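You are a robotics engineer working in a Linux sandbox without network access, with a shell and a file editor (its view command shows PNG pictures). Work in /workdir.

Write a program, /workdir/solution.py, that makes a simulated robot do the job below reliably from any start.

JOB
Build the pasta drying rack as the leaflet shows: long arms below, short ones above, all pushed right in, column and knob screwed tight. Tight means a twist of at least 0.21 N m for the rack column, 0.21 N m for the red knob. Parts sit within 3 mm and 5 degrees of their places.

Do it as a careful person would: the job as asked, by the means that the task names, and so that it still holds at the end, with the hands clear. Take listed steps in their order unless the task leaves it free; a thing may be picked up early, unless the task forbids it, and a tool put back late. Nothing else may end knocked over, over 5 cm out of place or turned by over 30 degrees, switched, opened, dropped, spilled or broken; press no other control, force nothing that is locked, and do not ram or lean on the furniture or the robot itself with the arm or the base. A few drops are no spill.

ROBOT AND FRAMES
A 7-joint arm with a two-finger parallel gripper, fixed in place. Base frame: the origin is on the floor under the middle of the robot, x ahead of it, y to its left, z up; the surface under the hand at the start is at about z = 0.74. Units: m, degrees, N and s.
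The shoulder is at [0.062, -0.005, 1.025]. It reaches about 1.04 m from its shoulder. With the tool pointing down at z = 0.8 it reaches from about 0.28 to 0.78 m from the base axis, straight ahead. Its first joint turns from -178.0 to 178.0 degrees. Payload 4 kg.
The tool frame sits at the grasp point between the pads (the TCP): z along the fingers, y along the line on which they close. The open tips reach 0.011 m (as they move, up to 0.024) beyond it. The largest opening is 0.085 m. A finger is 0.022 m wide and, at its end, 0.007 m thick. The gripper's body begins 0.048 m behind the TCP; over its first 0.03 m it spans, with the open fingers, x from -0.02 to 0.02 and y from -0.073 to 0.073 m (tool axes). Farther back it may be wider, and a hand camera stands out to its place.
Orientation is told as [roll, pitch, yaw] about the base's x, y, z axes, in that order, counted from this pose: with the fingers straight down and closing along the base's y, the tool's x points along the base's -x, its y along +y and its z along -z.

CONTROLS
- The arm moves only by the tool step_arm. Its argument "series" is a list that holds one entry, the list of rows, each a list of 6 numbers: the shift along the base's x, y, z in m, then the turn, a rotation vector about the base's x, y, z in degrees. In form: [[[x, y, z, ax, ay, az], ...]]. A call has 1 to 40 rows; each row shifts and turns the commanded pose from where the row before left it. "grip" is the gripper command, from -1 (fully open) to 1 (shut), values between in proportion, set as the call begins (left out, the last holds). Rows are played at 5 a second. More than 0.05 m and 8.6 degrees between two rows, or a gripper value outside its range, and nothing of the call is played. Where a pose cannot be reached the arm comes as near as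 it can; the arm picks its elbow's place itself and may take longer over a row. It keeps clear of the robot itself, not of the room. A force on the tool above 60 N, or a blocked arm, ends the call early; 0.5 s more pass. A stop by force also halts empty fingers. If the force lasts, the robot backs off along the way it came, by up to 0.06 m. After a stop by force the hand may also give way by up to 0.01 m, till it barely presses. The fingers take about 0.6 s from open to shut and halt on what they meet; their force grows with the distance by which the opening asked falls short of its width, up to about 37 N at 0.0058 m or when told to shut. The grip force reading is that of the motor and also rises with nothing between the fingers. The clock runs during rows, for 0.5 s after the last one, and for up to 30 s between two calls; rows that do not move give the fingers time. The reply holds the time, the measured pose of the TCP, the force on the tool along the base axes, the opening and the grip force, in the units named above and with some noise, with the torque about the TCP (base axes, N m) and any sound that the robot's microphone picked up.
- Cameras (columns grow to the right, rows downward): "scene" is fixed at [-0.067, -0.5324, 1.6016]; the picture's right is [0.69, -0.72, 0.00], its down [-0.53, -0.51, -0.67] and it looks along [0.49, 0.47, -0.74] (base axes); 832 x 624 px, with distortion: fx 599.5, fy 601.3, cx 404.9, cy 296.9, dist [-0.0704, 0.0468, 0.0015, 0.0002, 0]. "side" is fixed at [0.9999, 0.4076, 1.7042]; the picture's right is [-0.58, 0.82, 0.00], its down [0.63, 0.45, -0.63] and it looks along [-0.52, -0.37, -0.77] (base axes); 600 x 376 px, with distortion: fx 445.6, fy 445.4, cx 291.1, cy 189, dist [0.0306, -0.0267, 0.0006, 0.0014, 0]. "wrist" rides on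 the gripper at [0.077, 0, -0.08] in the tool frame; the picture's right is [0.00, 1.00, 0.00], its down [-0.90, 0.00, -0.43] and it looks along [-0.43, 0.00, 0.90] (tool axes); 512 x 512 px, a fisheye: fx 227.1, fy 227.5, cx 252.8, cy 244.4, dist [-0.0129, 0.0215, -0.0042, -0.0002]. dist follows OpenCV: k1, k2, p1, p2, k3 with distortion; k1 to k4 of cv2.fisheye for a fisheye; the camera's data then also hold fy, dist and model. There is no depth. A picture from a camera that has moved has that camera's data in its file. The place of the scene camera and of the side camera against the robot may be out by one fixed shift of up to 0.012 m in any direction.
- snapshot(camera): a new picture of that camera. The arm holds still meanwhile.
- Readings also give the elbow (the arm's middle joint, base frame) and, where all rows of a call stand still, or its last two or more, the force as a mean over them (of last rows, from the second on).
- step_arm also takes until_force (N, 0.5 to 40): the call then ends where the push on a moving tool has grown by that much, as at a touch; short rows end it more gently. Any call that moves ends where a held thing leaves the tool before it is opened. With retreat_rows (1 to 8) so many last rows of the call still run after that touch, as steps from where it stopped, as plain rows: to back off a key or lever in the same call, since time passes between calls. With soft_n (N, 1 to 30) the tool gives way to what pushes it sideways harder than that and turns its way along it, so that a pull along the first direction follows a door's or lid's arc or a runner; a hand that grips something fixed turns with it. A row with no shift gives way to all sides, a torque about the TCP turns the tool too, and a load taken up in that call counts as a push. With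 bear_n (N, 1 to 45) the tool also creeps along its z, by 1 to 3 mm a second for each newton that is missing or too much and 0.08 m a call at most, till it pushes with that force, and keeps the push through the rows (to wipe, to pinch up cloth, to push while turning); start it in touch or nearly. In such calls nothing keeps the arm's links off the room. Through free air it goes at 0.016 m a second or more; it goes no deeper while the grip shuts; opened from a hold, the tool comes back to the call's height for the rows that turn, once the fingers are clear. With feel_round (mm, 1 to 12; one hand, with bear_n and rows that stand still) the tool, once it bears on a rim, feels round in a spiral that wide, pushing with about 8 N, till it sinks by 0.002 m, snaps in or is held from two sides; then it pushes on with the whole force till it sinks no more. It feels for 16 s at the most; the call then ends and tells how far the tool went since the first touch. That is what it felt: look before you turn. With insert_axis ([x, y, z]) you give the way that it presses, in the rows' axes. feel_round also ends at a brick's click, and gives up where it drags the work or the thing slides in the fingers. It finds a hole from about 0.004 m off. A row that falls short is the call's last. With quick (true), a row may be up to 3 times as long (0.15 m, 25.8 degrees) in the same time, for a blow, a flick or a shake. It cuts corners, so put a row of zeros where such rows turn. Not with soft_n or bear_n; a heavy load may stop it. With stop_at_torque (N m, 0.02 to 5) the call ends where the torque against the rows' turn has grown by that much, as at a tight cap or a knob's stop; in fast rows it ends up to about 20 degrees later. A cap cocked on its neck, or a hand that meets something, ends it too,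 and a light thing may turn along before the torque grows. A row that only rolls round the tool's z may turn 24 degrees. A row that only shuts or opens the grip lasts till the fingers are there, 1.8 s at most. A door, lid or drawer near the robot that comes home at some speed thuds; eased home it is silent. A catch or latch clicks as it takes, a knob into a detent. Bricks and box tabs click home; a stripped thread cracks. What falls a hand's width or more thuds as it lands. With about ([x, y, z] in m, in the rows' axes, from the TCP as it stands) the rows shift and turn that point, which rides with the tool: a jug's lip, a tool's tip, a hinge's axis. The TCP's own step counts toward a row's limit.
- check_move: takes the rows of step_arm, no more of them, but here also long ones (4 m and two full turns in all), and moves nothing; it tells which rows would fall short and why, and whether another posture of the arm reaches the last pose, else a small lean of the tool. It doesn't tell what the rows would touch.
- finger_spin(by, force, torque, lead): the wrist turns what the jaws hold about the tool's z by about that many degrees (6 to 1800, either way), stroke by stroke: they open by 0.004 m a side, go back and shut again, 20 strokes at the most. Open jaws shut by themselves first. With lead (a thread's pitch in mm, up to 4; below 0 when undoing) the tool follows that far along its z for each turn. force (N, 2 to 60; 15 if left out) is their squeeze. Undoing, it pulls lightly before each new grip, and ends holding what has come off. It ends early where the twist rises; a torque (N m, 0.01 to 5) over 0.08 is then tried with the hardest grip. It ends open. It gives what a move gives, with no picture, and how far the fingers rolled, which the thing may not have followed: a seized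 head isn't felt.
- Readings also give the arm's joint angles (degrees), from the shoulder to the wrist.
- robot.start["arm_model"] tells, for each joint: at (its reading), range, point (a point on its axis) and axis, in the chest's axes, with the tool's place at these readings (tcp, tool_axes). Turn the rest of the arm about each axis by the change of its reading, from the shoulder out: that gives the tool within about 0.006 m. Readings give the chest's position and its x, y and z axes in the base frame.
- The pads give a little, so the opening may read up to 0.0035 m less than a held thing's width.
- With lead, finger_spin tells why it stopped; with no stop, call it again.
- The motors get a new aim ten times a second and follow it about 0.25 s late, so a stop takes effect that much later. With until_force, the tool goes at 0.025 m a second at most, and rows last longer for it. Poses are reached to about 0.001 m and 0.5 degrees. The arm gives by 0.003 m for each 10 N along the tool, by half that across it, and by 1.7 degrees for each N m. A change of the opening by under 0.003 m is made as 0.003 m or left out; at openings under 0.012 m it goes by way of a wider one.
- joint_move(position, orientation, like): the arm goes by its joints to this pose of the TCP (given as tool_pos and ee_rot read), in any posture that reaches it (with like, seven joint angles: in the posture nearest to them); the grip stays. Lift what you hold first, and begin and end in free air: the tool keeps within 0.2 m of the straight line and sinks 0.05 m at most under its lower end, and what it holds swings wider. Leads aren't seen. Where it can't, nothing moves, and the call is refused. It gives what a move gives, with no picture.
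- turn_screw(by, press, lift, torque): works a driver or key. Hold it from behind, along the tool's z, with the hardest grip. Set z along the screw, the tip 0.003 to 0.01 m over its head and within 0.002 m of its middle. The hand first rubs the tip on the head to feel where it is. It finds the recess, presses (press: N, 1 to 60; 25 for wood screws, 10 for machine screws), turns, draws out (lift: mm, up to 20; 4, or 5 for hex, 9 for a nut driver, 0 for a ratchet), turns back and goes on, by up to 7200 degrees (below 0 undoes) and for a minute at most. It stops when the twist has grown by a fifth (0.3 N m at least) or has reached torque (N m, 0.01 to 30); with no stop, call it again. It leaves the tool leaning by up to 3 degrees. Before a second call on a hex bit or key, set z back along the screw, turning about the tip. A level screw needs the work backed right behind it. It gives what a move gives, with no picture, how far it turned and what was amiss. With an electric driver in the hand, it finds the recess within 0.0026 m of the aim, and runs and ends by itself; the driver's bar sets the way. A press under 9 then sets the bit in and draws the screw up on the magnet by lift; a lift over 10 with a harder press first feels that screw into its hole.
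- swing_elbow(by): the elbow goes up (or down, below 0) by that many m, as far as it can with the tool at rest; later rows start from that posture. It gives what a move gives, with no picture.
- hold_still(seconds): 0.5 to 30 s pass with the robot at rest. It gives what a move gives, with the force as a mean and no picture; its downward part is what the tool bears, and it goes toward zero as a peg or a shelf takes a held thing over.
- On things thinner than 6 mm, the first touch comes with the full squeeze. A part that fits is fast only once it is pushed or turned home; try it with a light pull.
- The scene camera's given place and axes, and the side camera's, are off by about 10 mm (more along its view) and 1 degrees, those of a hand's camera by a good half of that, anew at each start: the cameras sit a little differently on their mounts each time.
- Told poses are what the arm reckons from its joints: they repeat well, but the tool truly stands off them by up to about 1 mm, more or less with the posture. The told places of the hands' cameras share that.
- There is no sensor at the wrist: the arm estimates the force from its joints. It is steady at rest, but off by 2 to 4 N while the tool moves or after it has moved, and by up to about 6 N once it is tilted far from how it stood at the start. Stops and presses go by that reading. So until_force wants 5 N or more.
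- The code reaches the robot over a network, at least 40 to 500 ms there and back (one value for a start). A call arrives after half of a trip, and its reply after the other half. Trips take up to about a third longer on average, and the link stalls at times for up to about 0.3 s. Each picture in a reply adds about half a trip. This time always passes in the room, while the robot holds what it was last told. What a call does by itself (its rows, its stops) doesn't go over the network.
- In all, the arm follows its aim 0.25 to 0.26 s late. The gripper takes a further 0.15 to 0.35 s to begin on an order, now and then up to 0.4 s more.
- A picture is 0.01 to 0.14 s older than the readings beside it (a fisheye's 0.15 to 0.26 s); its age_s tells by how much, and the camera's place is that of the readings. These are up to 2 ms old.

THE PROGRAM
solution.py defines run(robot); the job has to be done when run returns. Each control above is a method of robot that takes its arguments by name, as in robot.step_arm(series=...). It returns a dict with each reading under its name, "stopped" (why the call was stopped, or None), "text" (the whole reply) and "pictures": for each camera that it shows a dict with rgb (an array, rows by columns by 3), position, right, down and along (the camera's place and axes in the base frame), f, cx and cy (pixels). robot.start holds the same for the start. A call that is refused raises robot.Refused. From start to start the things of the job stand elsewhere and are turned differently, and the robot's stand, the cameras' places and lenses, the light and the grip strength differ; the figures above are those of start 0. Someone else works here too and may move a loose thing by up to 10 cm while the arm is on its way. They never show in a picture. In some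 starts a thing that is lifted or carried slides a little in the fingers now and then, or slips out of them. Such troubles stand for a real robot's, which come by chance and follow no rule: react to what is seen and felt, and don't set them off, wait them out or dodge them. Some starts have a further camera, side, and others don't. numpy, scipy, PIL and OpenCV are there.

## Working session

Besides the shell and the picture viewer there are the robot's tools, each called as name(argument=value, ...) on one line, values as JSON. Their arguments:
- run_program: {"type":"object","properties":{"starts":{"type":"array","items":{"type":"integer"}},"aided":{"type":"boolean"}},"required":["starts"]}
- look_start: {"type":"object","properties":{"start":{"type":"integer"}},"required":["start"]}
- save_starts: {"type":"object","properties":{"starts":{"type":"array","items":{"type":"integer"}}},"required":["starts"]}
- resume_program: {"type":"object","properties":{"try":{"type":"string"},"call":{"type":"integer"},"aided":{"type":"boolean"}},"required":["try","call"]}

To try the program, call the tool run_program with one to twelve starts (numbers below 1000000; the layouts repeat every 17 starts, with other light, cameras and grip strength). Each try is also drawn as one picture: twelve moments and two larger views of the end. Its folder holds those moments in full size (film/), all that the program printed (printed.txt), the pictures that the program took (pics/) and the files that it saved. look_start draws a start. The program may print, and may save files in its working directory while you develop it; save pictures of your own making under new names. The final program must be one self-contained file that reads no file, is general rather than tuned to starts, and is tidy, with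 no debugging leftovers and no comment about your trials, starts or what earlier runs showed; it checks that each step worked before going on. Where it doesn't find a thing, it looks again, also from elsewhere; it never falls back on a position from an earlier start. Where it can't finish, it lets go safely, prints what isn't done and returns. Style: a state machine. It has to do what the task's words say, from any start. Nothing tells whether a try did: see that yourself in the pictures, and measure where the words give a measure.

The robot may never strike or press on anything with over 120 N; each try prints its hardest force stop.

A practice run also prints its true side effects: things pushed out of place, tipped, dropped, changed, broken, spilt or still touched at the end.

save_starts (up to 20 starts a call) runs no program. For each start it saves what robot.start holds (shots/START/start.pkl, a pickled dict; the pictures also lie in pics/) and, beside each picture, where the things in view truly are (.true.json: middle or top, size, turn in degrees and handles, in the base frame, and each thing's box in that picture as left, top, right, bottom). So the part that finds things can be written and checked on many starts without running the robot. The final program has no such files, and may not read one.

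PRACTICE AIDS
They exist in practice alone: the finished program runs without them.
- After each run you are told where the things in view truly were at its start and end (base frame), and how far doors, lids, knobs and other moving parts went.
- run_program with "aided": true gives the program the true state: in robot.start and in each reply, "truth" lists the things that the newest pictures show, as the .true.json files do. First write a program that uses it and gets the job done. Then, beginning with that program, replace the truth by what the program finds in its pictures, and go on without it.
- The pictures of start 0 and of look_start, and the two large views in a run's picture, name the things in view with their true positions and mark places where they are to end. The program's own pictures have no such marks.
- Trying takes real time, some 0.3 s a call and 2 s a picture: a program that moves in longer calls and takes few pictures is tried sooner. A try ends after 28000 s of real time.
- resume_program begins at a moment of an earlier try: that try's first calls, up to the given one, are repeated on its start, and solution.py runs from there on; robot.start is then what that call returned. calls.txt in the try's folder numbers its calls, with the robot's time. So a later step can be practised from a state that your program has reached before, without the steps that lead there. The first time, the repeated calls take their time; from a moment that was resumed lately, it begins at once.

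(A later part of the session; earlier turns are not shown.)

```bash
cd /workdir && cat src/10_base.py src/20_hand.py
```

```text
import re
from collections import Counter
from contextlib import suppress
from itertools import islice, product

import cv2
import numpy as np
from scipy.ndimage import map_coordinates
from scipy.spatial.transform import Rotation

UP = np.array([0.0, 0.0, 1.0])
TOOL_DOWN = np.diag([-1.0, 1.0, -1.0])
CAMERA_AT = np.array([0.0773, 0.0, -0.0799])
CAMERA_AXES = np.array([[0.0, 1.0, 0.0], [-0.9028, 0.0, -0.43], [-0.43, 0.0, 0.9028]]).T
FULL_OPENING = 0.085
TABLE = 0.74
LOW, TALL = 0.04, 0.29
LEAFLET_LEAN = 0.4


class Trouble(Exception):
    """A step did not work; the state machine decides how to go on."""


class Dropped(Trouble):
    """The held part has left the fingers."""


class Slid(Trouble):
    """The held part has moved so far between the pads that it needs a new grip."""


class Hopeless(Trouble):
    """Trying again would not help."""


# ---------------------------------------------------------------- geometry

def norm(v):
    return float(np.linalg.norm(v))


def unit(v):
    return v / np.maximum(np.linalg.norm(v, axis=-1, keepdims=True), 1e-12)


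def flat(v):
    return np.asarray(v, float) * [1.0, 1.0, 0.0]


def at_height(p, z):
    return np.array([p[0], p[1], z])


def wrap(angle, period=360.0):
    return (angle + period / 2) % period - period / 2


def toward(heading):
    return np.array([np.cos(np.radians(heading)), np.sin(np.radians(heading)), 0.0])


def heading_of(v):
    return float(np.degrees(np.arctan2(v[1], v[0])))


def turn(vector):
    """Rotation matrix of a rotation vector in degrees."""
    return Rotation.from_rotvec(vector, degrees=True).as_matrix()


def turn_of(matrix):
    return Rotation.from_matrix(matrix).as_rotvec(degrees=True)


def turn_onto(a, b):
    """The shortest rotation that takes the unit vector a to b."""
    return turn(unit(np.cross(a, b)) * angle_between(a, b))


def angle_between(a, b):
    return float(np.degrees(np.arctan2(norm(np.cross(a, b)), np.dot(a, b))))


def frame_about(axis):
    x = unit(np.cross([0.0, 1.0, 0.0] if abs(axis[2]) > 0.7 else UP, axis))
    return np.column_stack([x, np.cross(axis, x), axis])


def tool_frame(heading, lean=0.0, roll=0.0):
    """Tool axes with the camera's side toward heading, the fingers leaning that way and rolled about it."""
    return turn(UP * heading) @ turn([roll, 0, 0]) @ turn([0, -lean, 0]) @ np.diag([1.0, -1.0, -1.0])


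def tool_heading(rot):
    return heading_of(rot[:, 1]) + 90.0


def tip_reach(opening):
    """How far the finger tips stand beyond the TCP at this opening."""
    return 0.0243 - 0.05715 * (1 - np.sqrt(1 - (opening / 0.1143 - 0.092) ** 2))


def low_corner(rot, opening):
    """From the TCP to the lowest edge of the pads."""
    return rot @ [-0.011 * np.sign(rot[2, 0]), 0.0, tip_reach(opening)]


# ---------------------------------------------------------------- the arm

class Kinematics:
    """The arm's own model, for choosing poses that it reaches with room to spare."""

    def __init__(self, start):
        model, chest = start["arm_model"], np.array(start["chest position"])
        self.zero = np.array(model["at"])
        self.limits = np.array(model["range"])
        self.points = np.array(model["point"]) + chest
        self.axes = unit(np.array(model["axis"]))
        self.tcp = np.array(model["tcp"]) + chest
        self.tool = np.array(model["tool_axes"]).T
        self.base = flat(self.points[0])

    def bearing(self, p):
        return heading_of(p - self.base)

    def forward(self, q):
        """The pose of the tool and the places of the joints."""
        rot, shift, points = np.eye(3), np.zeros(3), []
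        for joint, point in zip(turn(self.axes * (q - self.zero)[:, None]), self.points):
            points.append(rot @ point + shift)
            shift = shift + rot @ (point - joint @ point)
            rot = rot @ joint
        return rot @ self.tcp + shift, rot @ self.tool, np.array(points)

    def posture(self, p, rot):
        """The joint angles for a pose, with the elbow up and the wrist bent down."""
        shoulder, elbow, wrist = self.points[[1, 3, 5]]
        upper, fore = norm(elbow - shoulder), norm(wrist - elbow)
        reach = p - rot[:, 2] * norm(self.tcp - wrist) - at_height(self.base, shoulder[2])
        bend = np.arccos(np.clip((reach @ reach - upper ** 2 - fore ** 2) / (2 * upper * fore), -1, 1))
        lift = np.arctan2(norm(flat(reach)), reach[2]) - np.arctan2(fore * np.sin(bend), upper + fore * np.cos(bend))
        arm = [heading_of(reach), np.degrees(lift), 0.0, np.degrees(bend)]
        left = self.forward(np.array(arm + [0.0, 0.0, 0.0]))[1].T @ rot
        hand = [np.arctan2(left[1, 2], -left[0, 2]), np.arccos(np.clip(left[2, 2], -1, 1)),
                np.arctan2(left[2, 1], left[2, 0])]
        return np.r_[arm, np.degrees(hand)]

    def leeway(self, q):
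        """The degrees that a posture keeps from the joints' ends and from a straight elbow or wrist."""
        ends = min(np.min(q - self.limits[:, 0]), np.min(self.limits[:, 1] - q))
        return min(ends, q[3] - 12, q[5] - 4, 125 - abs(q[4]))

    @staticmethod
    def eased(q, end):
        """A posture near q whose joints are in their easy range, or no farther out of it than those of end."""
        low, high = np.array([[-160, -110, -9, 32, -105, 22, -150], [160, 110, 9, 126, 105, 97, 150]])
        easy = np.clip(q, np.minimum(low, end), np.maximum(high, end))
        easy[1] -= 0.43 * (easy[3] - q[3])
        return easy


class Hand:
    """Moves the tool and keeps track of the pose that it was last told."""

    STILL = [np.zeros(6)]

    def __init__(self, robot):
        self.robot = robot
        self.arm = Kinematics(robot.start)
        self.room = Room(self.arm.base)
        self.mount = np.zeros(6)
        self.load = self.lost = None
        self.span, self.wary = 0.0, False
        self.note(robot.start)

    @property
    def held(self):
        """The held part in the base frame."""
        return self.load.moved(self.p, self.rot)

    def hold(self, part):
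        """Notes that the fingers have shut on a part, which sets its axis midway between the pads.

        An arm then counts as pointing to the camera's side, any other reversible part as pointing to the wrist.
        """
        load = part.moved(-self.rot.T @ self.p, self.rot.T)
        load = Part(part.shape, load.base * [1, 0, 1], load.axis * [1, 0, 1])
        backward = load.axis[0] < 0 if part.shape in HUB_OF else load.axis[2] > 0
        self.load, self.span = load.reversed() if part.shape.reversible and backward else load, self.opening

    def placing(self, point, place, axis, seed):
        """The pose near the axes seed that gives the held part this axis, with its point (tool axes) at a place."""
        rot = turn_onto(seed @ self.load.axis, axis) @ seed
        return place - rot @ point, rot

    def note(self, reply, keep_aim=False):
        self.reply = reply
        self.p = np.array(reply["tool_pos"])
        self.rot = Rotation.from_euler("xyz", reply["ee_rot"], degrees=True).as_matrix() @ TOOL_DOWN
        self.force = np.array(reply.get("mean force", reply["wrist_force"]))  # DEV
        self.opening = reply["opening"]
        self.joints = np.array(reply["joint angles"])
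        if not keep_aim:
            self.aim_p, self.aim_rot = self.p, self.rot
        if self.load and (self.opening < 0.005 or "left the tool" in (reply["stopped"] or "")):
            self.lost, self.load = self.held, None
            raise Dropped("the %s slipped out of the fingers" % self.lost.shape.name)

    def play(self, rows, **options):
        """Plays the rows; True if they all ran."""
        for first in range(0, len(rows), 40):
            part = np.array(rows[first:first + 40], float)
            reply = self.robot.step_arm(series=[part.tolist()], **options)
            for row in part:
                self.aim_p, self.aim_rot = self.aim_p + row[:3], turn(row[3:]) @ self.aim_rot
            cut = bool(reply["stopped"]) or "out of reach" in reply["text"]
            self.note(reply, keep_aim=not (cut or "bear_n" in options))
            if cut:
                return False
        return True

    def follow(self, poses, step=0.04, **options):
        """Goes in straight lines through the poses and settles there; True if nothing stopped it."""
        rows, (p0, rot0) = [], (self.aim_p, self.aim_rot)
        for p, rot in poses:
            shift, spin = p - p0, turn_of(rot @ rot0.T)
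            count = max(1, int(np.ceil(max(norm(shift) / step, norm(spin) / 8.4))))
            rows, p0, rot0 = rows + [np.r_[shift, spin] / count] * count, p, rot
        return self.play(rows + self.STILL * 2, **options)

    def shift(self, by, step=0.02, **options):
        return self.follow([(self.aim_p + by, self.aim_rot)], step, **options)

    def go(self, p, rot, within=0.003, point=np.zeros(3)):
        """A straight move through free air that brings a point of the tool to its place."""
        goal = p + rot @ point
        for _ in range(4):
            if not self.follow([(p, rot)], 0.025):
                raise Trouble("a move did not arrive: %s" % (self.reply["stopped"] or "out of reach"))
            miss = goal - self.p - self.rot @ point
            if norm(miss) < within:
                return
            p = p + 0.7 * miss

    def gaps(self, postures, low):
        """For each posture, the room round balls that cover the forearm, the gripper and what it holds."""
        half = self.opening / 2 + 0.005
        balls = [(0, 0.05, -0.05, 0.025), (0, -0.05, -0.05, 0.025), (0, 0, -0.09, 0.042), (0.078, 0, -0.09, 0.022),
                 (0, 0, -0.17, 0.07), (0, 0, -0.26, 0.055), (0, half, 0.005, 0.015), (0, -half, 0.005, 0.015)]
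        if self.load:
            radius, extent = self.load.shape.radius, self.load.shape.extent
            balls += [(*self.load.at(s), radius) for s in np.linspace(radius, max(extent - radius, radius), 8)]
        balls, middles = np.array(balls), []
        for p, rot, joints in map(self.arm.forward, postures):
            forearm = joints[5] + np.outer([0.0, 0.3, 0.6, 1.0], joints[3] - joints[5])
            middles.append(np.vstack([forearm, balls[:, :3] @ rot.T + p]))
        return self.room.clearance(np.array(middles), low) - np.r_[[0.055] * 4, balls[:, 3]]

    def ease(self, poses):
        """How well the arm takes these poses, in degrees of leeway; a lack of room counts against it."""
        postures = [self.arm.posture(*pose) for pose in poses]
        leeway = min(self.arm.leeway(q) for q in postures)
        if leeway < -8:
            return leeway - 1000
        gaps = self.gaps(postures, low=False)[:, :10]
        lack = (np.maximum(0.025 - gaps, 0) + 8 * np.maximum(-gaps, 0)).sum(1).max()
        return min(4 * leeway, leeway, 20 + 0.1 * leeway) - 500 * lack - 0.02 * abs(postures[0][6] - self.joints[6])

    def lead_out(self, q, back, out, aside, height):
        """Postures that lead from one: back along the tool, out from the rack, and up to a height over the table."""
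        p, rot = self.arm.forward(q)[:2]
        places = [p - rot[:, 2] * back]
        away = flat(places[0] - self.room.rack[0].base) if self.room.rack else UP
        away = unit(away - 0.02 * flat(rot[:, 2])) * (norm(away) < 0.35)
        places.append(places[0] + away * out + np.cross(UP, away) * aside)
        places.append(at_height(places[1], max(places[1][2], self.room.table + height)))
        return [self.arm.eased(q + wrap(self.arm.posture(place, rot) - q), q) for place in places]

    def lack(self, corners):
        """The postures along a chain of them, and how much room they lack at the worst place."""
        route = corners[:1] + [a + (b - a) * t for a, b in zip(corners, corners[1:])
                               for t in np.linspace(0, 1, 2 + int(np.abs(b - a).max() / 2.5))[1:]]
        gaps = self.gaps(route, low=True)
        gone = np.r_[0, np.cumsum(np.abs(np.diff(route, axis=0)).max(1))][:, None]
        near_ends = np.minimum(gaps[0] + 0.001 * gone, gaps[-1] + 0.001 * (gone[-1] - gone)) - 0.004
        wanted = np.minimum(np.minimum(gaps[0], gaps[-1]).clip(0.01, 0.028), near_ends)
        return max(np.max(wanted - gaps), 0.0), route

    def route(self, p, rot):
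        """Postures that lead to a pose: straight there if that is clear, or else round the rack or over the top."""
        first, last = self.arm.posture(self.aim_p, self.aim_rot), self.arm.posture(p, rot)
        first, routes = self.joints + wrap(first - self.joints), []
        heights = (0.0, 0.08, 0.12, 0.18, 0.25, 0.32, 0.38, 0.44)[6 * self.wary:]
        exits = ((0.0, 0.0, 0.0), (0.0, 0.06, 0.0), (0.06, 0.0, 0.0), (0.0, 0.12, 0.0))
        others = np.random.default_rng(0).uniform([-0.03, -0.02, -0.07], [0.13, 0.15, 0.07], (150, 2, 3))
        others = [(0.38, *pair) for pair in np.maximum(others, [0.0, 0.0, -1.0])]
        for height, leave, enter in [*product(heights, exits, exits), *others]:
            routes.append(self.lack([first, *self.lead_out(first, *leave, height),
                                     *self.lead_out(last, *enter, height)[::-1], last]))
            if routes[-1][0] == 0:
                break
        lack, route = min(routes, key=lambda entry: entry[0])
        say("   route", len(routes), mm(lack)) if lack > 0 else None  # DEV
        if lack > (0.02 if self.load else 0.008):
            raise Trouble("there is no clear way for the hand")
        return route

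    def paced(self, route):
        """The postures of a route that lie one row apart; a held part is carried more gently."""
        poses, (shift, spin) = [self.arm.forward(q)[:2] for q in route], (0.026, 6.5) if self.load else (0.044, 7.8)
        rows = np.cumsum([0] + [max(norm(b[0] - a[0]) / shift, norm(turn_of(b[1] @ a[1].T)) / spin, 1e-6)
                                for a, b in zip(poses, poses[1:])])
        marks = np.linspace(0, rows[-1], 2 + int(rows[-1]))[1:]
        return np.column_stack([np.interp(marks, rows, joint) for joint in np.transpose(route)])

    def travel(self, p, rot):
        """Goes through free air to a pose, clear of the room and with the elbow up."""
        for attempt in range(4):
            route = self.paced(self.route(p, rot))
            if attempt == 2:
                self.change_posture(route[min(4, len(route) - 1)])
                continue
            arrived = self.follow([self.arm.forward(q)[:2] for q in route[:-1]] + [(p, rot)], step=0.049)
            self.wary = bool(self.reply["stopped"])
            if self.wary:
                raise Trouble("a move was stopped: %s" % self.reply["stopped"])
            if not arrived or abs(self.joints[2]) > min(20, max(self.arm.leeway(route[-1]), 8)):
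                self.note(self.robot.swing_elbow(by=0.3))
            if arrived:
                break
            say("   fell short", attempt, self.joints)  # DEV
        else:
            raise Trouble("the arm finds no way to the pose")
        if norm(self.p - p) > 0.003 or norm(turn_of(self.rot @ rot.T)) > 1.5:
            self.go(p, rot)

    def change_posture(self, q):
        p, rot = self.arm.forward(q)[:2]
        angles = Rotation.from_matrix(rot @ TOOL_DOWN).as_euler("xyz", degrees=True)
        self.note(self.robot.joint_move(position=p.tolist(), orientation=angles.tolist(), like=q.tolist()))

    def open_to(self, width):
        self.play(self.STILL, grip=float(np.clip(1 - 2 * width / FULL_OPENING, -1, 1)))

    def release(self, wider):
        """Lets go of the held part, unless it has just slipped out, and gives it as it was left."""
        part, self.load = self.held if self.load else self.lost, None
        self.open_to(self.span + wider)
        return part

    def look(self):
        return View(self.robot.snapshot(camera="wrist")["pictures"]["wrist"], self)
```

```bash
cd /workdir && cat src/30_view.py
```

```text
# ---------------------------------------------------------------- pictures

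WARM, RED, LIGHT = np.array([1.0, 0.0, -1.0]), np.array([1.0, -1.5, 0.5]), np.ones(3) / 3


class View:
    """One picture of the wrist camera, with the pose of the tool that took it."""

    def __init__(self, picture, hand):
        self.rgb = cv2.GaussianBlur(picture["rgb"].astype(np.float32), (0, 0), 0.6)
        self.haze = 0.15 * float(self.rgb[100:300, 100:400].mean())
        self.focal = np.array([picture["f"], picture["fy"]])
        self.middle = np.array([picture["cx"], picture["cy"]])
        self.dist = np.array(picture["dist"], float)
        left, _, right = np.linalg.svd(np.column_stack([picture["right"], picture["down"], picture["along"]]))
        self.told_p, self.told_rot = np.array(picture["position"], float), left @ right
        self.tool_rot = self.told_rot @ CAMERA_AXES.T
        self.tool_p, self.opening = self.told_p - self.tool_rot @ CAMERA_AT, hand.opening
        self.remount(hand.mount)

    def remount(self, mount):
        """Corrects the told pose by a shift (m) and a turn (rad) in the camera's own axes."""
        self.p = self.told_p + self.told_rot @ mount[:3]
        self.rot = self.told_rot @ turn(np.degrees(mount[3:]))

    def project(self, points):
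        c = (points - self.p) @ self.rot
        radius = np.maximum(np.hypot(c[..., 0], c[..., 1]), 1e-9)
        angle = np.arctan2(radius, c[..., 2])
        bent = angle * np.polyval(np.r_[self.dist[3::-1], 1.0], angle ** 2)
        return c[..., :2] * (bent / radius)[..., None] * self.focal + self.middle

    def colours_at(self, points):
        return self.colours(self.project(points))

    def tones_at(self, points, blend):
        return self.tone(self.colours_at(points), blend)

    def colours(self, pixels):
        where = [pixels[..., 1], pixels[..., 0]]
        return np.stack([map_coordinates(self.rgb[..., k], where, order=1, mode="nearest") for k in range(3)], -1)

    def tone(self, colours, blend):
        """A blend of the channels, on a scale on which their differences hardly depend on the exposure."""
        return np.log((colours + self.haze) / (272 - colours)) @ blend

    def sees(self, points, margin=0.002):
        """Which points lie in the picture, away from the outline of the gripper."""
        eye = (self.p - self.tool_p) @ self.tool_rot
        rays = (points - self.tool_p) @ self.tool_rot - eye + 1e-9
        tip, half = tip_reach(self.opening), self.opening / 2
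        boxes = [(0.017, -0.075, 0.075, -0.15, -0.052),
                 (0.011, half, half + 0.010, tip - 0.04, tip),
                 (0.014, half, half + 0.020, tip - 0.05, tip - 0.018),
                 (0.020, min(half, 0.01), half + 0.035, -0.06, tip - 0.04)]
        free = np.linalg.norm(self.project(points) - self.middle, axis=-1) < 240
        for x, y0, y1, z0, z1 in boxes:
            for side in (1, -1):
                a = (np.array([-x - margin, side * (y0 - margin), z0]) - eye) / rays
                b = (np.array([x + margin, side * (y1 + margin), z1 + margin]) - eye) / rays
                enter, leave = np.minimum(a, b).max(-1), np.maximum(a, b).min(-1)
                free &= ~((enter < leave) & (leave > 0) & (enter < 1.5))
        return free

    def edges(self, points, tangents, normals, reach, blend):
        """Looks across an outline for the edge where the tone falls outward.

        Gives the edge's pixels, the outline's normals in the picture and the edge's strength.
        """
        pixels = self.project(points)
        along = unit(self.project(points + 1e-4 * tangents) - pixels)
        across = along[:, ::-1] * [1, -1]
        across *= np.sign(((self.project(points + 1e-4 * normals) - pixels) * across).sum(1))[:, None]
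        steps = np.arange(-reach - 3, reach + 3.01, 0.5)
        line = pixels[:, None] + steps[None, :, None] * across[:, None]
        profile = np.mean([self.colours(line + k * along[:, None]) for k in (-1, 0, 1)], 0)
        tone = self.tone(profile, blend)
        fall = (tone[:, 4:-8] - tone[:, 8:-4]) * np.exp(-0.5 * (steps[6:-6] / (1.2 * reach)) ** 2)
        each, best = np.arange(len(points)), fall.argmax(1) + 6
        glow = profile ** 1.6
        contrast = glow[each, best - 4] - glow[each, best + 4]
        near = (glow[each[:, None], best[:, None] + np.arange(-6, 7)] * contrast[:, None]).sum(2)
        slope = near[:, :-2] - near[:, 2:]
        peak = slope[:, 1:-1].argmax(1) + 1
        a, b, c = slope[each, peak - 1], slope[each, peak], slope[each, peak + 1]
        offset = steps[best] + 0.5 * (peak - 5 + np.clip(0.5 * (a - c) / np.minimum(a - 2 * b + c, -1e-6), -1, 1))
        return pixels + offset[:, None] * across, across, fall.max(1)


# ---------------------------------------------------------------- the parts

class Shape:
    """A turned part, in mm: its profile (height, radius), the tone that sets it off, and how high its axis lies."""

    def __init__(self, name, profile, blend=WARM, count=1, lies=None, bore=None, rod=0):
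        self.name, self.blend, self.count, self.lies = name, blend, count, lies and lies / 1000
        self.z, self.r = np.array(profile, float).T / 1000
        self.length, self.radius = self.z[-1], self.r.max()
        self.bore, self.extent = bore and bore / 1000, self.length + rod / 1000
        self.reversible = np.allclose(self.r, self.r[::-1])

    def outline(self, eye):
        """Points, tangents and outward normals of the silhouette that an eye sees, in the part's axes."""
        z, r = np.r_[0.0, self.z, self.length], np.r_[0.0, self.r, 0.0]
        faces = unit(np.column_stack([np.diff(z), -np.diff(r)]))
        distance, bearing = np.hypot(eye[0], eye[1]) + 1e-9, np.arctan2(eye[1], eye[0])
        pieces = []
        for j in range(1, len(z) - 1):
            if faces[j - 1, 0] * faces[j, 1] > faces[j - 1, 1] * faces[j, 0]:
                spokes = ring(int(np.clip(4200 * r[j], 32, 160)))
                facing = [faces[k, 0] * (spokes @ eye - r[j]) + faces[k, 1] * (eye[2] - z[j]) > 0 for k in (j - 1, j)]
                spokes = spokes[facing[0] != facing[1]]
                out = faces[j - 1] + faces[j]
                pieces.append((spokes * r[j] + UP * z[j], np.cross(UP, spokes), spokes * out[0] + UP * out[1]))
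            count = int(np.hypot(z[j + 1] - z[j], r[j + 1] - r[j]) / 0.0015)
            cosine = (r[j] - faces[j, 1] * (eye[2] - z[j]) / max(faces[j, 0], 1e-9)) / distance
            if count and abs(cosine) < 1:
                for side in (1, -1):
                    spoke = toward(np.degrees(bearing + side * np.arccos(cosine)))
                    a, b = spoke * r[j] + UP * z[j], spoke * r[j + 1] + UP * z[j + 1]
                    pieces.append((a + (np.arange(count)[:, None] + 0.5) / count * (b - a),
                                   np.tile(unit(b - a), (count, 1)),
                                   np.tile(spoke * faces[j, 0] + UP * faces[j, 1], (count, 1))))
        points, tangents, normals = (np.vstack(x) for x in zip(*pieces))
        shown = ~self.holds(points[:, None] + unit(eye - points)[:, None] * np.geomspace(0.002, 0.2, 24)[:, None],
                            -0.0003).any(1)
        return points[shown], tangents[shown], normals[shown]

    def holds(self, points, margin):
        radius = np.interp(points[..., 2], self.z, self.r, left=-1, right=-1)
        return np.hypot(points[..., 0], points[..., 1]) < radius + margin


def ring(count):
    angles = np.linspace(0, 2 * np.pi, count, endpoint=False)
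    return np.column_stack([np.cos(angles), np.sin(angles), 0 * angles])


def bevelled(radius, length, bevel):
    return [(0, radius - bevel), (bevel, radius), (length - bevel, radius), (length, radius - bevel)]


FOOT = Shape("marble foot", [(0, 89), (1, 90), (25.5, 90), (27, 88.5)], WARM + 0.3 * LIGHT, rod=30)
COLLAR = Shape("collar", [(0, 27), (10.5, 27), (16, 19.2), (18, 13)], WARM - 0.5 * LIGHT, bore=4.2)
COLUMN = Shape("column", [(0, 14), (1, 15), (22, 15), (29, 13.6), (92, 13.6), (98, 14.8), (105, 14.8)],
               lies=15, rod=95)
LARGE_HUB = Shape("large hub", bevelled(29, 24, 1), WARM - 0.5 * LIGHT, bore=5.05)
SLEEVE = Shape("spacer sleeve", bevelled(13.45, 36, 0.5), bore=5.05)
SMALL_HUB = Shape("small hub", bevelled(24, 24, 1), WARM - 0.5 * LIGHT, bore=5.05)
KNOB = Shape("red knob", [(0, 10), (4.5, 10), (4.6, 12.5), (9, 16), (21, 16), (27, 13.2)], RED)
LONG_ARM = Shape("long arm", bevelled(6, 165, 1.2), count=6, lies=18)
SHORT_ARM = Shape("short arm", bevelled(6, 115, 1.2), count=4, lies=18)
SHAPES = [FOOT, COLLAR, COLUMN, LARGE_HUB, LONG_ARM, SLEEVE, SMALL_HUB, SHORT_ARM, KNOB]
HUB_OF = {LONG_ARM: LARGE_HUB, SHORT_ARM: SMALL_HUB}


class Part:
    """A shape at a place: the middle of its base, and its axis."""

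    def __init__(self, shape, base, axis=UP):
        self.shape, self.base, self.axis = shape, np.array(base, float), unit(np.array(axis, float))
        self.support = 0.0

    def at(self, length):
        return self.base + self.axis * length

    @property
    def centre(self):
        return self.at(self.shape.length / 2)

    @property
    def top(self):
        return self.at(self.shape.length)

    @property
    def lying(self):
        return abs(self.axis[2]) < 0.7

    def spine(self, count):
        """Points along the axis, nearly from end to end."""
        return self.base + np.outer(np.linspace(0.05, 0.95, count), self.top - self.base)

    def moved(self, shift, rot=np.eye(3)):
        return Part(self.shape, rot @ self.base + shift, rot @ self.axis)

    def reversed(self):
        return Part(self.shape, self.top, -self.axis)

    def distance(self, points):
        """How far points lie from the part, as seen from above."""
        run = flat(self.axis) * self.shape.extent
        share = np.clip(flat(points - self.base) @ run / (run @ run + 1e-12), 0, 1)
        return np.linalg.norm(flat(points - self.base) - share[..., None] * run, axis=-1) - self.shape.radius

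    def gap(self, points):
        """How far points lie from the cylinders that enclose the part's body and its rod."""
        along = (points - self.base) @ self.axis
        aside = np.linalg.norm(points - self.base - along[..., None] * self.axis, axis=-1)
        return np.min([np.max([aside - radius, -along, along - length], axis=0)
                       for radius, length in ((self.shape.radius, self.shape.length), (0.005, self.shape.extent))], axis=0)

    def overlaps(self, other):
        """Whether two finds are one and the same thing."""
        return np.median(other.distance(self.spine(5))) < 0.004

    def hides(self, eye, points):
        """Which points the part hides from an eye."""
        ray = points[:, None] + (eye - points)[:, None] * np.linspace(0.0, 0.95, 80)[:, None]
        return self.shape.holds((ray - self.base) @ frame_about(self.axis), 0.002).any(1)

    def sightings(self, view, reach, before=()):
        """Outline points, how their pixels answer to a shift, their misses (px) and whether an edge was there."""
        axes, shape = frame_about(self.axis), self.shape
        eye = (view.p - self.base) @ axes
        outlines = [shape.outline(eye) + (shape.blend,)]
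        if shape.bore and reach < 6 and abs(eye[2]) - shape.length > 0.5 * np.hypot(eye[0], eye[1]):
            spokes, face = ring(32), UP * shape.length * (eye[2] > 0)
            outlines.append((spokes * shape.bore + face, np.cross(UP, spokes), spokes, -LIGHT))
        found = []
        for points, tangents, normals, blend in outlines:
            points = points @ axes.T + self.base
            shown = view.sees(points)
            for other in before:
                shown &= ~other.hides(view.p, points)
            points = points[shown]
            edge, across, strength = view.edges(points, tangents[shown] @ axes.T, normals[shown] @ axes.T,
                                                reach, blend)
            pixels = view.project(points)
            slopes = [((view.project(points + 1e-5 * e) - pixels) * across).sum(1) / 1e-5 for e in np.eye(3)]
            found.append((points, np.column_stack(slopes), ((edge - pixels) * across).sum(1), strength > 0.08))
        return [np.concatenate(x) for x in zip(*found)]


def robust_solve(jacobian, misses, prior, pull, scale):
    """Least squares that pays little heed to stray edges; the rows of prior hold the step near pull."""
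    step = np.zeros(jacobian.shape[1])
    for width in (4.0, 2.0, 1.4, 1.0, 1.0, 1.0):
        weight = 1.0 / (1 + ((misses - jacobian @ step) / (width * scale)) ** 2) ** 2 / (3 * scale) ** 2
        step = np.linalg.solve(jacobian.T @ (jacobian * weight[:, None]) + prior.T @ prior,
                               jacobian.T @ (misses * weight) + prior.T @ prior @ pull)
    return step


def fit(views, guess, slack=(0.02, 0.02, 1e-5), sway=(0.001, 0.001, 0.001), axes=np.eye(3), reach=10, before=()):
    """Lays a part's outline onto the edges of the pictures.

    slack (m) and sway (degrees) tell how far it may shift along and turn about the given axes.
    Its support is then the share of the outline that lies on an edge.
    """
    prior = np.kron(np.eye(2), axes.T) / np.r_[slack, np.radians(sway)][:, None]
    part, gone = guess, np.zeros(6)
    for span in [r for r in (24, 16, 10, 10, 6, 4, 3, 2, 2) if r <= reach]:
        points, slopes, misses, seen = (np.concatenate(x) for x in zip(*(part.sightings(v, span, before)
                                                                         for v in views)))
        if seen.sum() < 12:
            return part.moved(0.0)
        jacobian = np.hstack([slopes, np.cross(points - part.centre, slopes)])
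        step = robust_solve(jacobian[seen], misses[seen], prior, -gone, max(0.5, span / 4))
        rot = turn(np.degrees(step[3:]))
        part, gone = part.moved(part.centre - rot @ part.centre + step[:3], rot), gone + step
        part.support = float(np.mean(seen * np.exp(-0.5 * ((misses - jacobian @ step) / 0.8) ** 2)))
    return part
```

```bash
cd /workdir && cat src/40_find.py src/50_grip.py
```

```text
# ---------------------------------------------------------------- finding things

class Plan:
    """A square of a level plane, as a grid of cells."""

    def __init__(self, middle, half, cell):
        self.corner, self.cell = np.array(middle) - [half, half, 0.0], cell
        steps = np.arange(int(2 * half / cell)) * cell
        self.points = self.corner + np.stack(np.meshgrid(steps, steps, 0.0, indexing="ij"), -1)[:, :, 0]

    def read(self, grid, points):
        cells = np.clip(np.rint((points - self.corner) / self.cell).astype(int), 0, len(grid) - 1)
        return grid[cells[..., 0], cells[..., 1]]

    def tones(self, view, blend):
        return cv2.GaussianBlur(view.tones_at(self.points, blend).astype(np.float32), (0, 0), 0.8)

    def distance_to(self, mask):
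        return cv2.distanceTransform((~mask).astype(np.uint8), cv2.DIST_L2, 5) * self.cell

    def bare(self, view):
        """The cells that a picture shows, and those that are the table's top: wide even areas of the coldest tone."""
        seen = view.sees(self.points, 0.004) & (unit(view.p - self.points)[..., 2] > 0.42)
        tone = np.where(seen, self.tones(view, WARM), np.float32(9))
        even = seen & (tone - cv2.erode(tone, np.ones((9, 9), np.uint8)) < 0.2)
        count, labels = cv2.connectedComponents((self.distance_to(~even) > 0.02).astype(np.uint8))
        level = np.percentile(tone[seen], 5)
        cold = np.isin(labels, [k for k in range(1, count) if np.median(tone[labels == k]) < level + 0.3])
        return seen, even & ((self.distance_to(cold) < 0.025) | (tone < level + 0.2))


class Room:
    """The table, the loose parts on it, and what the hand has to keep clear of: the rack, the leaflet, the wall."""

    def __init__(self, base):
        self.base, self.table = base, TABLE
        self.plan = Plan(base + [0.3, 0.0, self.table], 1.0, 0.006)
        self.to_tall = self.to_wall = self.to_edge = np.ones(self.plan.points.shape[:2])
        self.taken, self.counts = self.to_tall < 0, 0
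        self.loose, self.rack = [], []

    def chart(self, views, anew=True):
        """Maps the table's edge, what is taken up on it, and the big things that stand on it or behind it."""
        plan = self.plan
        looks, votes = self.counts = np.sum([plan.bare(view) for view in views], axis=0) + (0 if anew else self.counts)
        bare, wide = votes > 0, np.argwhere(plan.distance_to(2 * votes <= looks) > 0.03)[:, ::-1]
        if not len(wide):
            raise Trouble("the table is not in sight")
        top = cv2.fillConvexPoly(np.zeros(bare.shape, np.uint8), cv2.convexHull(wide), 1) > 0
        top = plan.distance_to(top) < 0.035
        behind = np.any([plan.read(top, self.base + (plan.points - self.base) * share)
                         for share in np.linspace(0.2, 1, 30)], axis=0)
        depth = plan.distance_to(bare | ~behind)
        labels = cv2.connectedComponents((depth > 0.04).astype(np.uint8))[1]
        tall = (plan.distance_to(np.isin(labels, labels[depth > 0.125])) < 0.055) & ~bare
        self.to_tall = plan.distance_to(tall) - plan.distance_to(~tall)
        self.to_wall, self.to_edge = plan.distance_to(tall & ~top) - 0.035, plan.distance_to(~top & ~tall)
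        self.taken = ~bare & (self.to_edge > 0)

    def renew(self, views):
        """Brings the map of what is taken up in line with new pictures."""
        looks, votes = np.sum([self.plan.bare(view) for view in views], axis=0)
        self.taken = np.where(looks > 1, self.to_edge > 0, self.taken) & (votes == 0)

    def remove(self, part):
        """Notes that a loose part has left its place; a cradle stays."""
        self.loose = [other for other in self.loose if other is not part]
        if not self.cradled(part):
            self.taken &= part.distance(self.plan.points) > 0.015

    def cradled(self, part):
        heights = np.array([part.base[2], part.top[2]]) - self.table
        return part.shape in HUB_OF and np.abs(heights - part.shape.lies).max() < 0.004

    def floor(self, points):
        """The height of what lies under these points: the table or the foot."""
        return self.table + FOOT.length * any(foot.distance(points).min() < 0 for foot in self.rack[:1])

    def vacant(self, points, parts, nearer):
        """Which points keep clear of the parts, and of the table's edge and the tall things but for so much."""
        return np.all([self.plan.read(self.to_edge - 0.03, points) > -nearer,
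                       self.plan.read(self.to_tall, points) > -nearer,
                       *(part.distance(points) > 0.006 for part in parts)], axis=0)

    def clearance(self, points, low):
        """How far points are from the tall things, from the rack and, with low, from the layer of loose parts."""
        height = points[..., 2] - self.table
        under = points - unit(flat(points - self.base)) * LEAFLET_LEAN * height.clip(0, TALL)[..., None]
        tall = np.minimum(self.plan.read(self.to_tall, under), self.plan.read(self.to_wall, points) + 0.035)
        return np.min([np.maximum(tall, height - TALL), *([height - LOW] if low else []),
                       *(part.gap(points) for part in self.rack)], axis=0)

    def space_round(self, part):
        """A map of the distance to whatever else than this part is on the table."""
        points = self.plan.points
        taken = self.taken & (part.distance(points) > 0.012)
        for other in self.loose + self.rack[:2]:
            if other is not part:
                taken |= other.distance(points) < 0.002
        return self.plan.distance_to(taken)


def standing_match(plan, tone, places, view, shape):
    """How much a part standing at each place would stand out from its surroundings."""
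    smear = flat(places - view.p)[:, None] * shape.length / 2 / (view.p[2] - places[0, 2])
    spokes = ring(16)
    inner = places[:, None] + spokes * 0.7 * shape.radius
    outer = places[:, None] + spokes * (shape.radius + 0.006) + smear * np.sign((spokes * smear).sum(2, keepdims=True))
    inner, outer = np.sort(plan.read(tone, inner)), np.sort(plan.read(tone, outer))
    return (inner[:, 3] + inner.mean(1) - outer[:, -6] - outer.mean(1)) / 2


def lying_match(plan, tone, places, shape, heading, leaning):
    """How much a part lying at each place with this heading would stand out from its surroundings.

    One that may be leaning looks longer or shorter, and one of its ends may touch something.
    """
    along, aside, width = toward(heading), toward(heading + 90), shape.radius - 0.005
    spine = np.outer(np.linspace(-1, 1, 9), along) * (shape.length / 2 - 0.007)
    sides = np.vstack([spine + aside * side * (1.4 * shape.radius + 0.004) for side in (1, -1)])
    ends = (np.outer([-1, -1, 1, 1], along) * (shape.length * (0.6 if leaning else 0.5) + 0.008)
            + np.outer([-1, 1, -1, 1], aside) * width)
    inner, sides, ends = (plan.read(tone, places[:, None] + x) for x in (spine, sides, ends))
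    least, ends = (inner[:, 1:-1].min(1), np.sort(ends)[:, 1]) if leaning else (inner.min(1), np.sort(ends)[:, 2])
    return (least + inner.mean(1)) / 2 - np.maximum(np.sort(sides)[:, -6], ends)


def proposals(view, shape, lying, level, allowed, leaning=False):
    """Allowed places at which the picture may show a part with its middle at that level, the likeliest first."""
    spread = 1.1 * (view.p[2] - level)
    plan = Plan(at_height(view.p, level), spread + 0.1, 0.002)
    places = plan.points[::2, ::2].reshape(-1, 3)
    places = places[(np.linalg.norm(flat(places - view.p), axis=1) < spread) & allowed(places)]
    places = places[view.sees(places)]
    if not len(places):
        return
    tone = plan.tones(view, shape.blend)
    tone = np.clip(tone - np.percentile(plan.read(tone, places), 30), 0.0, 1.2)
    places = places[plan.read(cv2.dilate(tone, np.ones((5, 5), np.uint8)), places) > 0.25]
    if not len(places):
        return
    if lying:
        headings = np.arange(0, 180, 3 if shape.lies else 15)
        matches = np.array([lying_match(plan, tone, places, shape, heading, leaning) for heading in headings])
        match, axes = matches.max(0), np.array([toward(heading) for heading in headings])[matches.argmax(0)]
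    else:
        match, axes = standing_match(plan, tone, places, view, shape), np.tile(UP, (len(places), 1))
    while match.max() > 0.25:
        best = match.argmax()
        yield Part(shape, places[best] - axes[best] * shape.length / 2, axes[best]), match[best]
        match[np.linalg.norm(places - places[best], axis=1) < 0.02] = 0


def lay_on(view, guess, reach, height=1e-5):
    """Fits a part that has kept its height and its slope."""
    return fit([view], guess, (0.02, 0.02, height), (0.001, 0.001, 5 if guess.lying else 0.001), reach=reach)


def warmth(view, part):
    """How much warmer a part looks than the table round it, along nearly all of its middle that is in sight."""
    spine = part.spine(25)
    around, spine = (spine[:, None] + ring(12) * 0.1).reshape(-1, 3), spine[view.sees(spine)]
    if not len(spine):
        return 0.0
    return float(np.percentile(view.tones_at(spine, WARM), 12) - np.percentile(view.tones_at(around, WARM), 15))


def rod_first(view, column):
    """The column turned so that its axis points to the end at which the picture shows the rod."""
    def rod_tone(part):
        spine = part.base + np.outer(np.linspace(0.12, 0.18, 14), part.axis)
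        tones = view.tones_at(spine[:, None] + np.outer(np.arange(-9, 10) * 0.002, np.cross(UP, part.axis)), WARM)
        return np.median(tones[:, 5:-5] - np.maximum(tones[:, :-10], tones[:, 10:]), axis=0).max()
    return max(column, column.reversed(), key=rod_tone)


def worth_of(part, match, view, room):
    """How far a find can be trusted: by its outline, its contrast, and how freely the camera saw it."""
    slant = norm(flat(part.centre - view.p)) / (view.p[2] - room.table)
    spine = part.spine(9)
    hidden = ~view.sees(spine)
    for other in room.rack[1:] if part.shape is not FOOT else []:
        hidden |= other.hides(view.p, spine)
    return part.support * min(1.0, match / 0.6) * (1 - hidden.mean()) - 0.1 * slant


def laid_out(views, room, shape, taken):
    """The likely places of a part that stands or lies in the way in which it is laid out, with their worth."""
    level = room.table + (shape.lies or shape.length / 2)
    for view in views:
        guesses = proposals(view, shape, bool(shape.lies), level, lambda places: room.vacant(places, taken, 0.0))
        for guess, match in islice(guesses, shape.count + 3):
            part = lay_on(view, guess, 6, height=0.003)
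            if shape is COLUMN:
                part = lay_on(view, rod_first(view, part), 4, height=0.003)
            yield worth_of(part, match, view, room), part.moved(UP * (level - part.centre[2]))


def find_parts(views, room, wanted):
    """The parts that the pictures show as they are laid out; wanted lists a shape once for each part of it."""
    found, wanted = [], list(wanted)
    for kinds in ([FOOT], [LONG_ARM], [SHORT_ARM], [COLUMN], [KNOB], [COLLAR, LARGE_HUB, SMALL_HUB], [SLEEVE]):
        ranked = [entry for shape in kinds if shape in wanted for entry in laid_out(views, room, shape, found)]
        for worth, part in sorted(ranked, key=lambda entry: -entry[0]):
            if worth > 0.3 and part.shape in wanted and all(other.distance(part.centre) > 0.006 for other in found):
                found.append(part)
                wanted.remove(part.shape)
    return found


def strayed(view, room, shape, wood):
    """The likely poses of a part that has come to rest in any way, also on or against the foot, with their worth."""
    taken = [part for part in room.loose if not (part.lying and shape in HUB_OF)] + room.rack[1:3]

    def on_table(places):
        return room.vacant(places, taken, 0.02)

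    def on_foot(places):
        return on_table(places) & (room.rack[0].distance(places) < shape.length / 2)
    rests = [(True, shape.radius)] + ([] if shape.lies else [(False, shape.length / 2)])
    rests = [(*rest, on_table) for rest in rests] + [(lying, height + FOOT.length, on_foot) for lying, height in rests]
    for lying, height, allowed in rests + [(True, shape.lies, on_table)] * (shape in HUB_OF):
        guesses = proposals(view, shape, lying, room.table + height, allowed, leaning=bool(shape.lies))
        for guess, match in islice(guesses, shape.count + 8):
            if not shape.lies:
                part = lay_on(view, guess, 6, height=0.003)
            else:
                guess = rod_first(view, lay_on(view, guess, 6)) if shape is COLUMN else guess
                part = fit([view], guess, (0.02, 0.02, 0.005), (8, 8, 5), reach=16, before=room.rack[1:])
            if not shape.lies or warmth(view, part) > 0.6 * wood:
                yield worth_of(part, match, view, room), part


def find_strays(views, room, shape, wood):
    """Places where a part may have come to rest, the likeliest first, each with its possible poses."""
    ranked, places = [entry for view in views for entry in strayed(view, room, shape, wood)], []
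    for worth, part in sorted(ranked, key=lambda entry: -entry[0]):
        if worth > 0.1 and not any(part.overlaps(other) for other in room.loose):
            same = [poses for poses in places if norm(flat(poses[0].centre - part.centre)) < 0.025]
            same[0].append(part) if same else places.append([part])
    return places


def fit_mount(views, parts, mount, reach):
    """Finds how the camera truly sits on the hand, and the table's height, from several views of standing parts."""
    parts, rise = list(parts), 0.0
    prior = np.diag(1 / np.r_[[0.006] * 3, [0.012] * 3, 0.002, [0.03] * 2 * len(parts)])
    for span in [r for r in (16, 16, 10, 6, 6, 4, 3, 2, 2) if r <= reach]:
        rows, misses = [], []
        for view in views:
            view.remount(mount)
            for k, part in enumerate(parts):
                if angle_between(view.p - part.centre, UP) > 55:
                    continue
                points, slopes, miss, seen = part.sightings(view, span)
                own = np.kron(np.eye(len(parts))[k], slopes[:, :2])
                row = np.hstack([-slopes @ view.rot, -np.cross(points - view.p, slopes) @ view.rot, slopes[:, 2:], own])
                rows.append(row[seen])
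                misses.append(miss[seen])
        step = robust_solve(np.vstack(rows), np.concatenate(misses), prior,
                            np.r_[-mount, -rise, np.zeros(2 * len(parts))], max(0.6, span / 3))
        mount, rise = mount + step[:6], rise + step[6]
        parts = [part.moved(np.r_[shift, step[6]]) for part, shift in zip(parts, step[7:].reshape(-1, 2))]
    return mount, parts


def socket_match(view, hub, azimuths):
    """How much darker than its rim an open socket would look at each azimuth of a hub's side."""
    def lights(spots, sunk):
        angles = np.radians(azimuths)[:, None] + np.arcsin(spots[:, 0] / hub.shape.radius)
        points = np.stack([np.cos(angles), np.sin(angles), 0 * angles], -1) * (hub.shape.radius - sunk)
        points = (points + np.outer(spots[:, 1] + 0.00125, UP)) @ turn_onto(UP, hub.axis).T + hub.centre
        return np.log(view.colours_at(points)[..., 0] + view.haze)
    rim = lights(np.vstack([ring(12) * 0.0075, ring(12) * 0.009]), 0.0)
    return np.sort(rim)[:, :20].mean(1) - lights(np.vstack([ring(6) * 0.002, ring(12) * 0.0045]), 0.001).mean(1)


def turn_of_arms(view, arms, middle):
    """By how many degrees the arms of a hub stand turned from where they are held to be."""
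    spines = np.array([arm.at(s) - middle for arm in arms for s in np.linspace(0.04, arm.shape.length - 0.005, 12)])
    lanes = spines + unit(np.cross(UP, spines)) * np.array([-0.009, -0.005, 0.005, 0.009])[:, None, None]

    def match(angle):
        tones = view.tones_at(middle + lanes @ turn(UP * angle).T, WARM)
        return np.median(tones[1] + tones[2] - tones[0] - tones[3])
    return max(np.arange(-30, 30, 0.5), key=match)


# ---------------------------------------------------------------- grips

class Grip:
    """A way to take a part: the tool's heading (for a lying part, against its axis), lean and roll.

    A lying part is taken at the given length from its base, where it has the given width.
    """

    def __init__(self, heading, lean, roll=0.0, length=None, width=None):
        self.heading, self.lean, self.roll, self.length, self.width = heading, lean, roll, length, width

    def span(self, part):
        return self.width or 2 * part.shape.radius

    def opening(self, part):
        return self.span(part) + (0.010 if self.span(part) < 0.02 else 0.016)

    def axes(self, part):
        if self.length is None:
            return tool_frame(self.heading, self.lean)
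        slope = turn_onto(unit(flat(part.axis)), part.axis)
        return slope @ tool_frame(heading_of(part.axis) + self.heading, self.lean, self.roll)

    def depth(self, part, room):
        """How far the tips can reach past the axis of a lying part."""
        rot, point, half = self.axes(part), part.at(self.length), self.opening(part) / 2 + 0.007
        floor = room.floor(point + np.outer([-half, 0, half], rot[:, 1]))
        return min((point[2] - floor - 0.001 - 0.011 * abs(rot[2, 0]) - half * abs(rot[2, 1])) / -rot[2, 2], 0.007)

    def pose(self, part, room, back=0.0):
        """The pose of the tool at the grip, or that far before it on the steepest way in between the fingers."""
        rot = self.axes(part)
        if self.length is None:
            p = min(part.base, part.top, key=UP.dot) + UP * 0.004 - low_corner(rot, self.span(part))
        else:
            p = part.at(self.length) + rot[:, 2] * (self.depth(part, room) - tip_reach(self.span(part)))
        return p + unit(UP - rot[:, 1] * rot[2, 1]) * back, rot

    def fingers(self, part, room):
        """The outer corners of the open fingers."""
        p, rot = self.pose(part, room)
        half, tip = self.opening(part) / 2, tip_reach(self.opening(part))
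        steps = ((0.011, 0.008, 0.0), (0.014, 0.018, 0.02), (0.02, 0.033, 0.042))
        return p + np.array([(a * x, b * (half + y), tip - z) for x, y, z in steps
                             for a, b in product((-1, 0, 1), (-1, 1))]) @ rot.T


def standing_grips(shape):
    """Grips from all sides; they lean far enough for the rod to pass the palm."""
    leans = {LARGE_HUB: (40, 50), SLEEVE: (40, 50, 25)}.get(shape, (30, 45, 10, -15))
    return [Grip(heading, lean) for lean in leans for heading in range(0, 360, 10)]


def erecting_grips(shape):
    """Grips on a lying part that lean so far that the hand can stand it up."""
    length, width = (0.06, 0.0275) if shape is COLUMN else (shape.length / 2, None)
    return [Grip(heading, lean, roll, length, width) for lean in (45, 32) for roll in (0, -12, 12)
            for heading in (180, 0)[:1 + shape.reversible]]


def carrying_grips(shape):
    """Grips near the point of balance, for moving a lying part to a better place."""
    length, width = (0.122, 0.0095) if shape is COLUMN else (shape.length / 2, None)
    return [Grip(heading, lean, roll, length, width) for lean in (0, 20, 40) for roll in (0, -15, 15, -30, 30)
            for heading in (0, 180)]


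def tipping_grips():
    """Grips on a standing part that lean so far that the hand can lay it on its side."""
    return [Grip(heading, 45) for heading in range(0, 360, 20)]


def arm_grips(shape, cradled):
    """Grips with the camera toward either end; that end goes into the hub."""
    if cradled:
        ways = product([0.1 if shape is LONG_ARM else 0.063], (20, 8), (0, -12, 12, -22, 22))
    else:
        ways = product((0.11, 0.13) if shape is LONG_ARM else (0.063, 0.085), (0, 10, 20), (0, -10, 10))
    return [Grip(heading, lean, roll, ahead if heading else shape.length - ahead)
            for ahead, lean, roll in ways for heading in (0, 180)]
```

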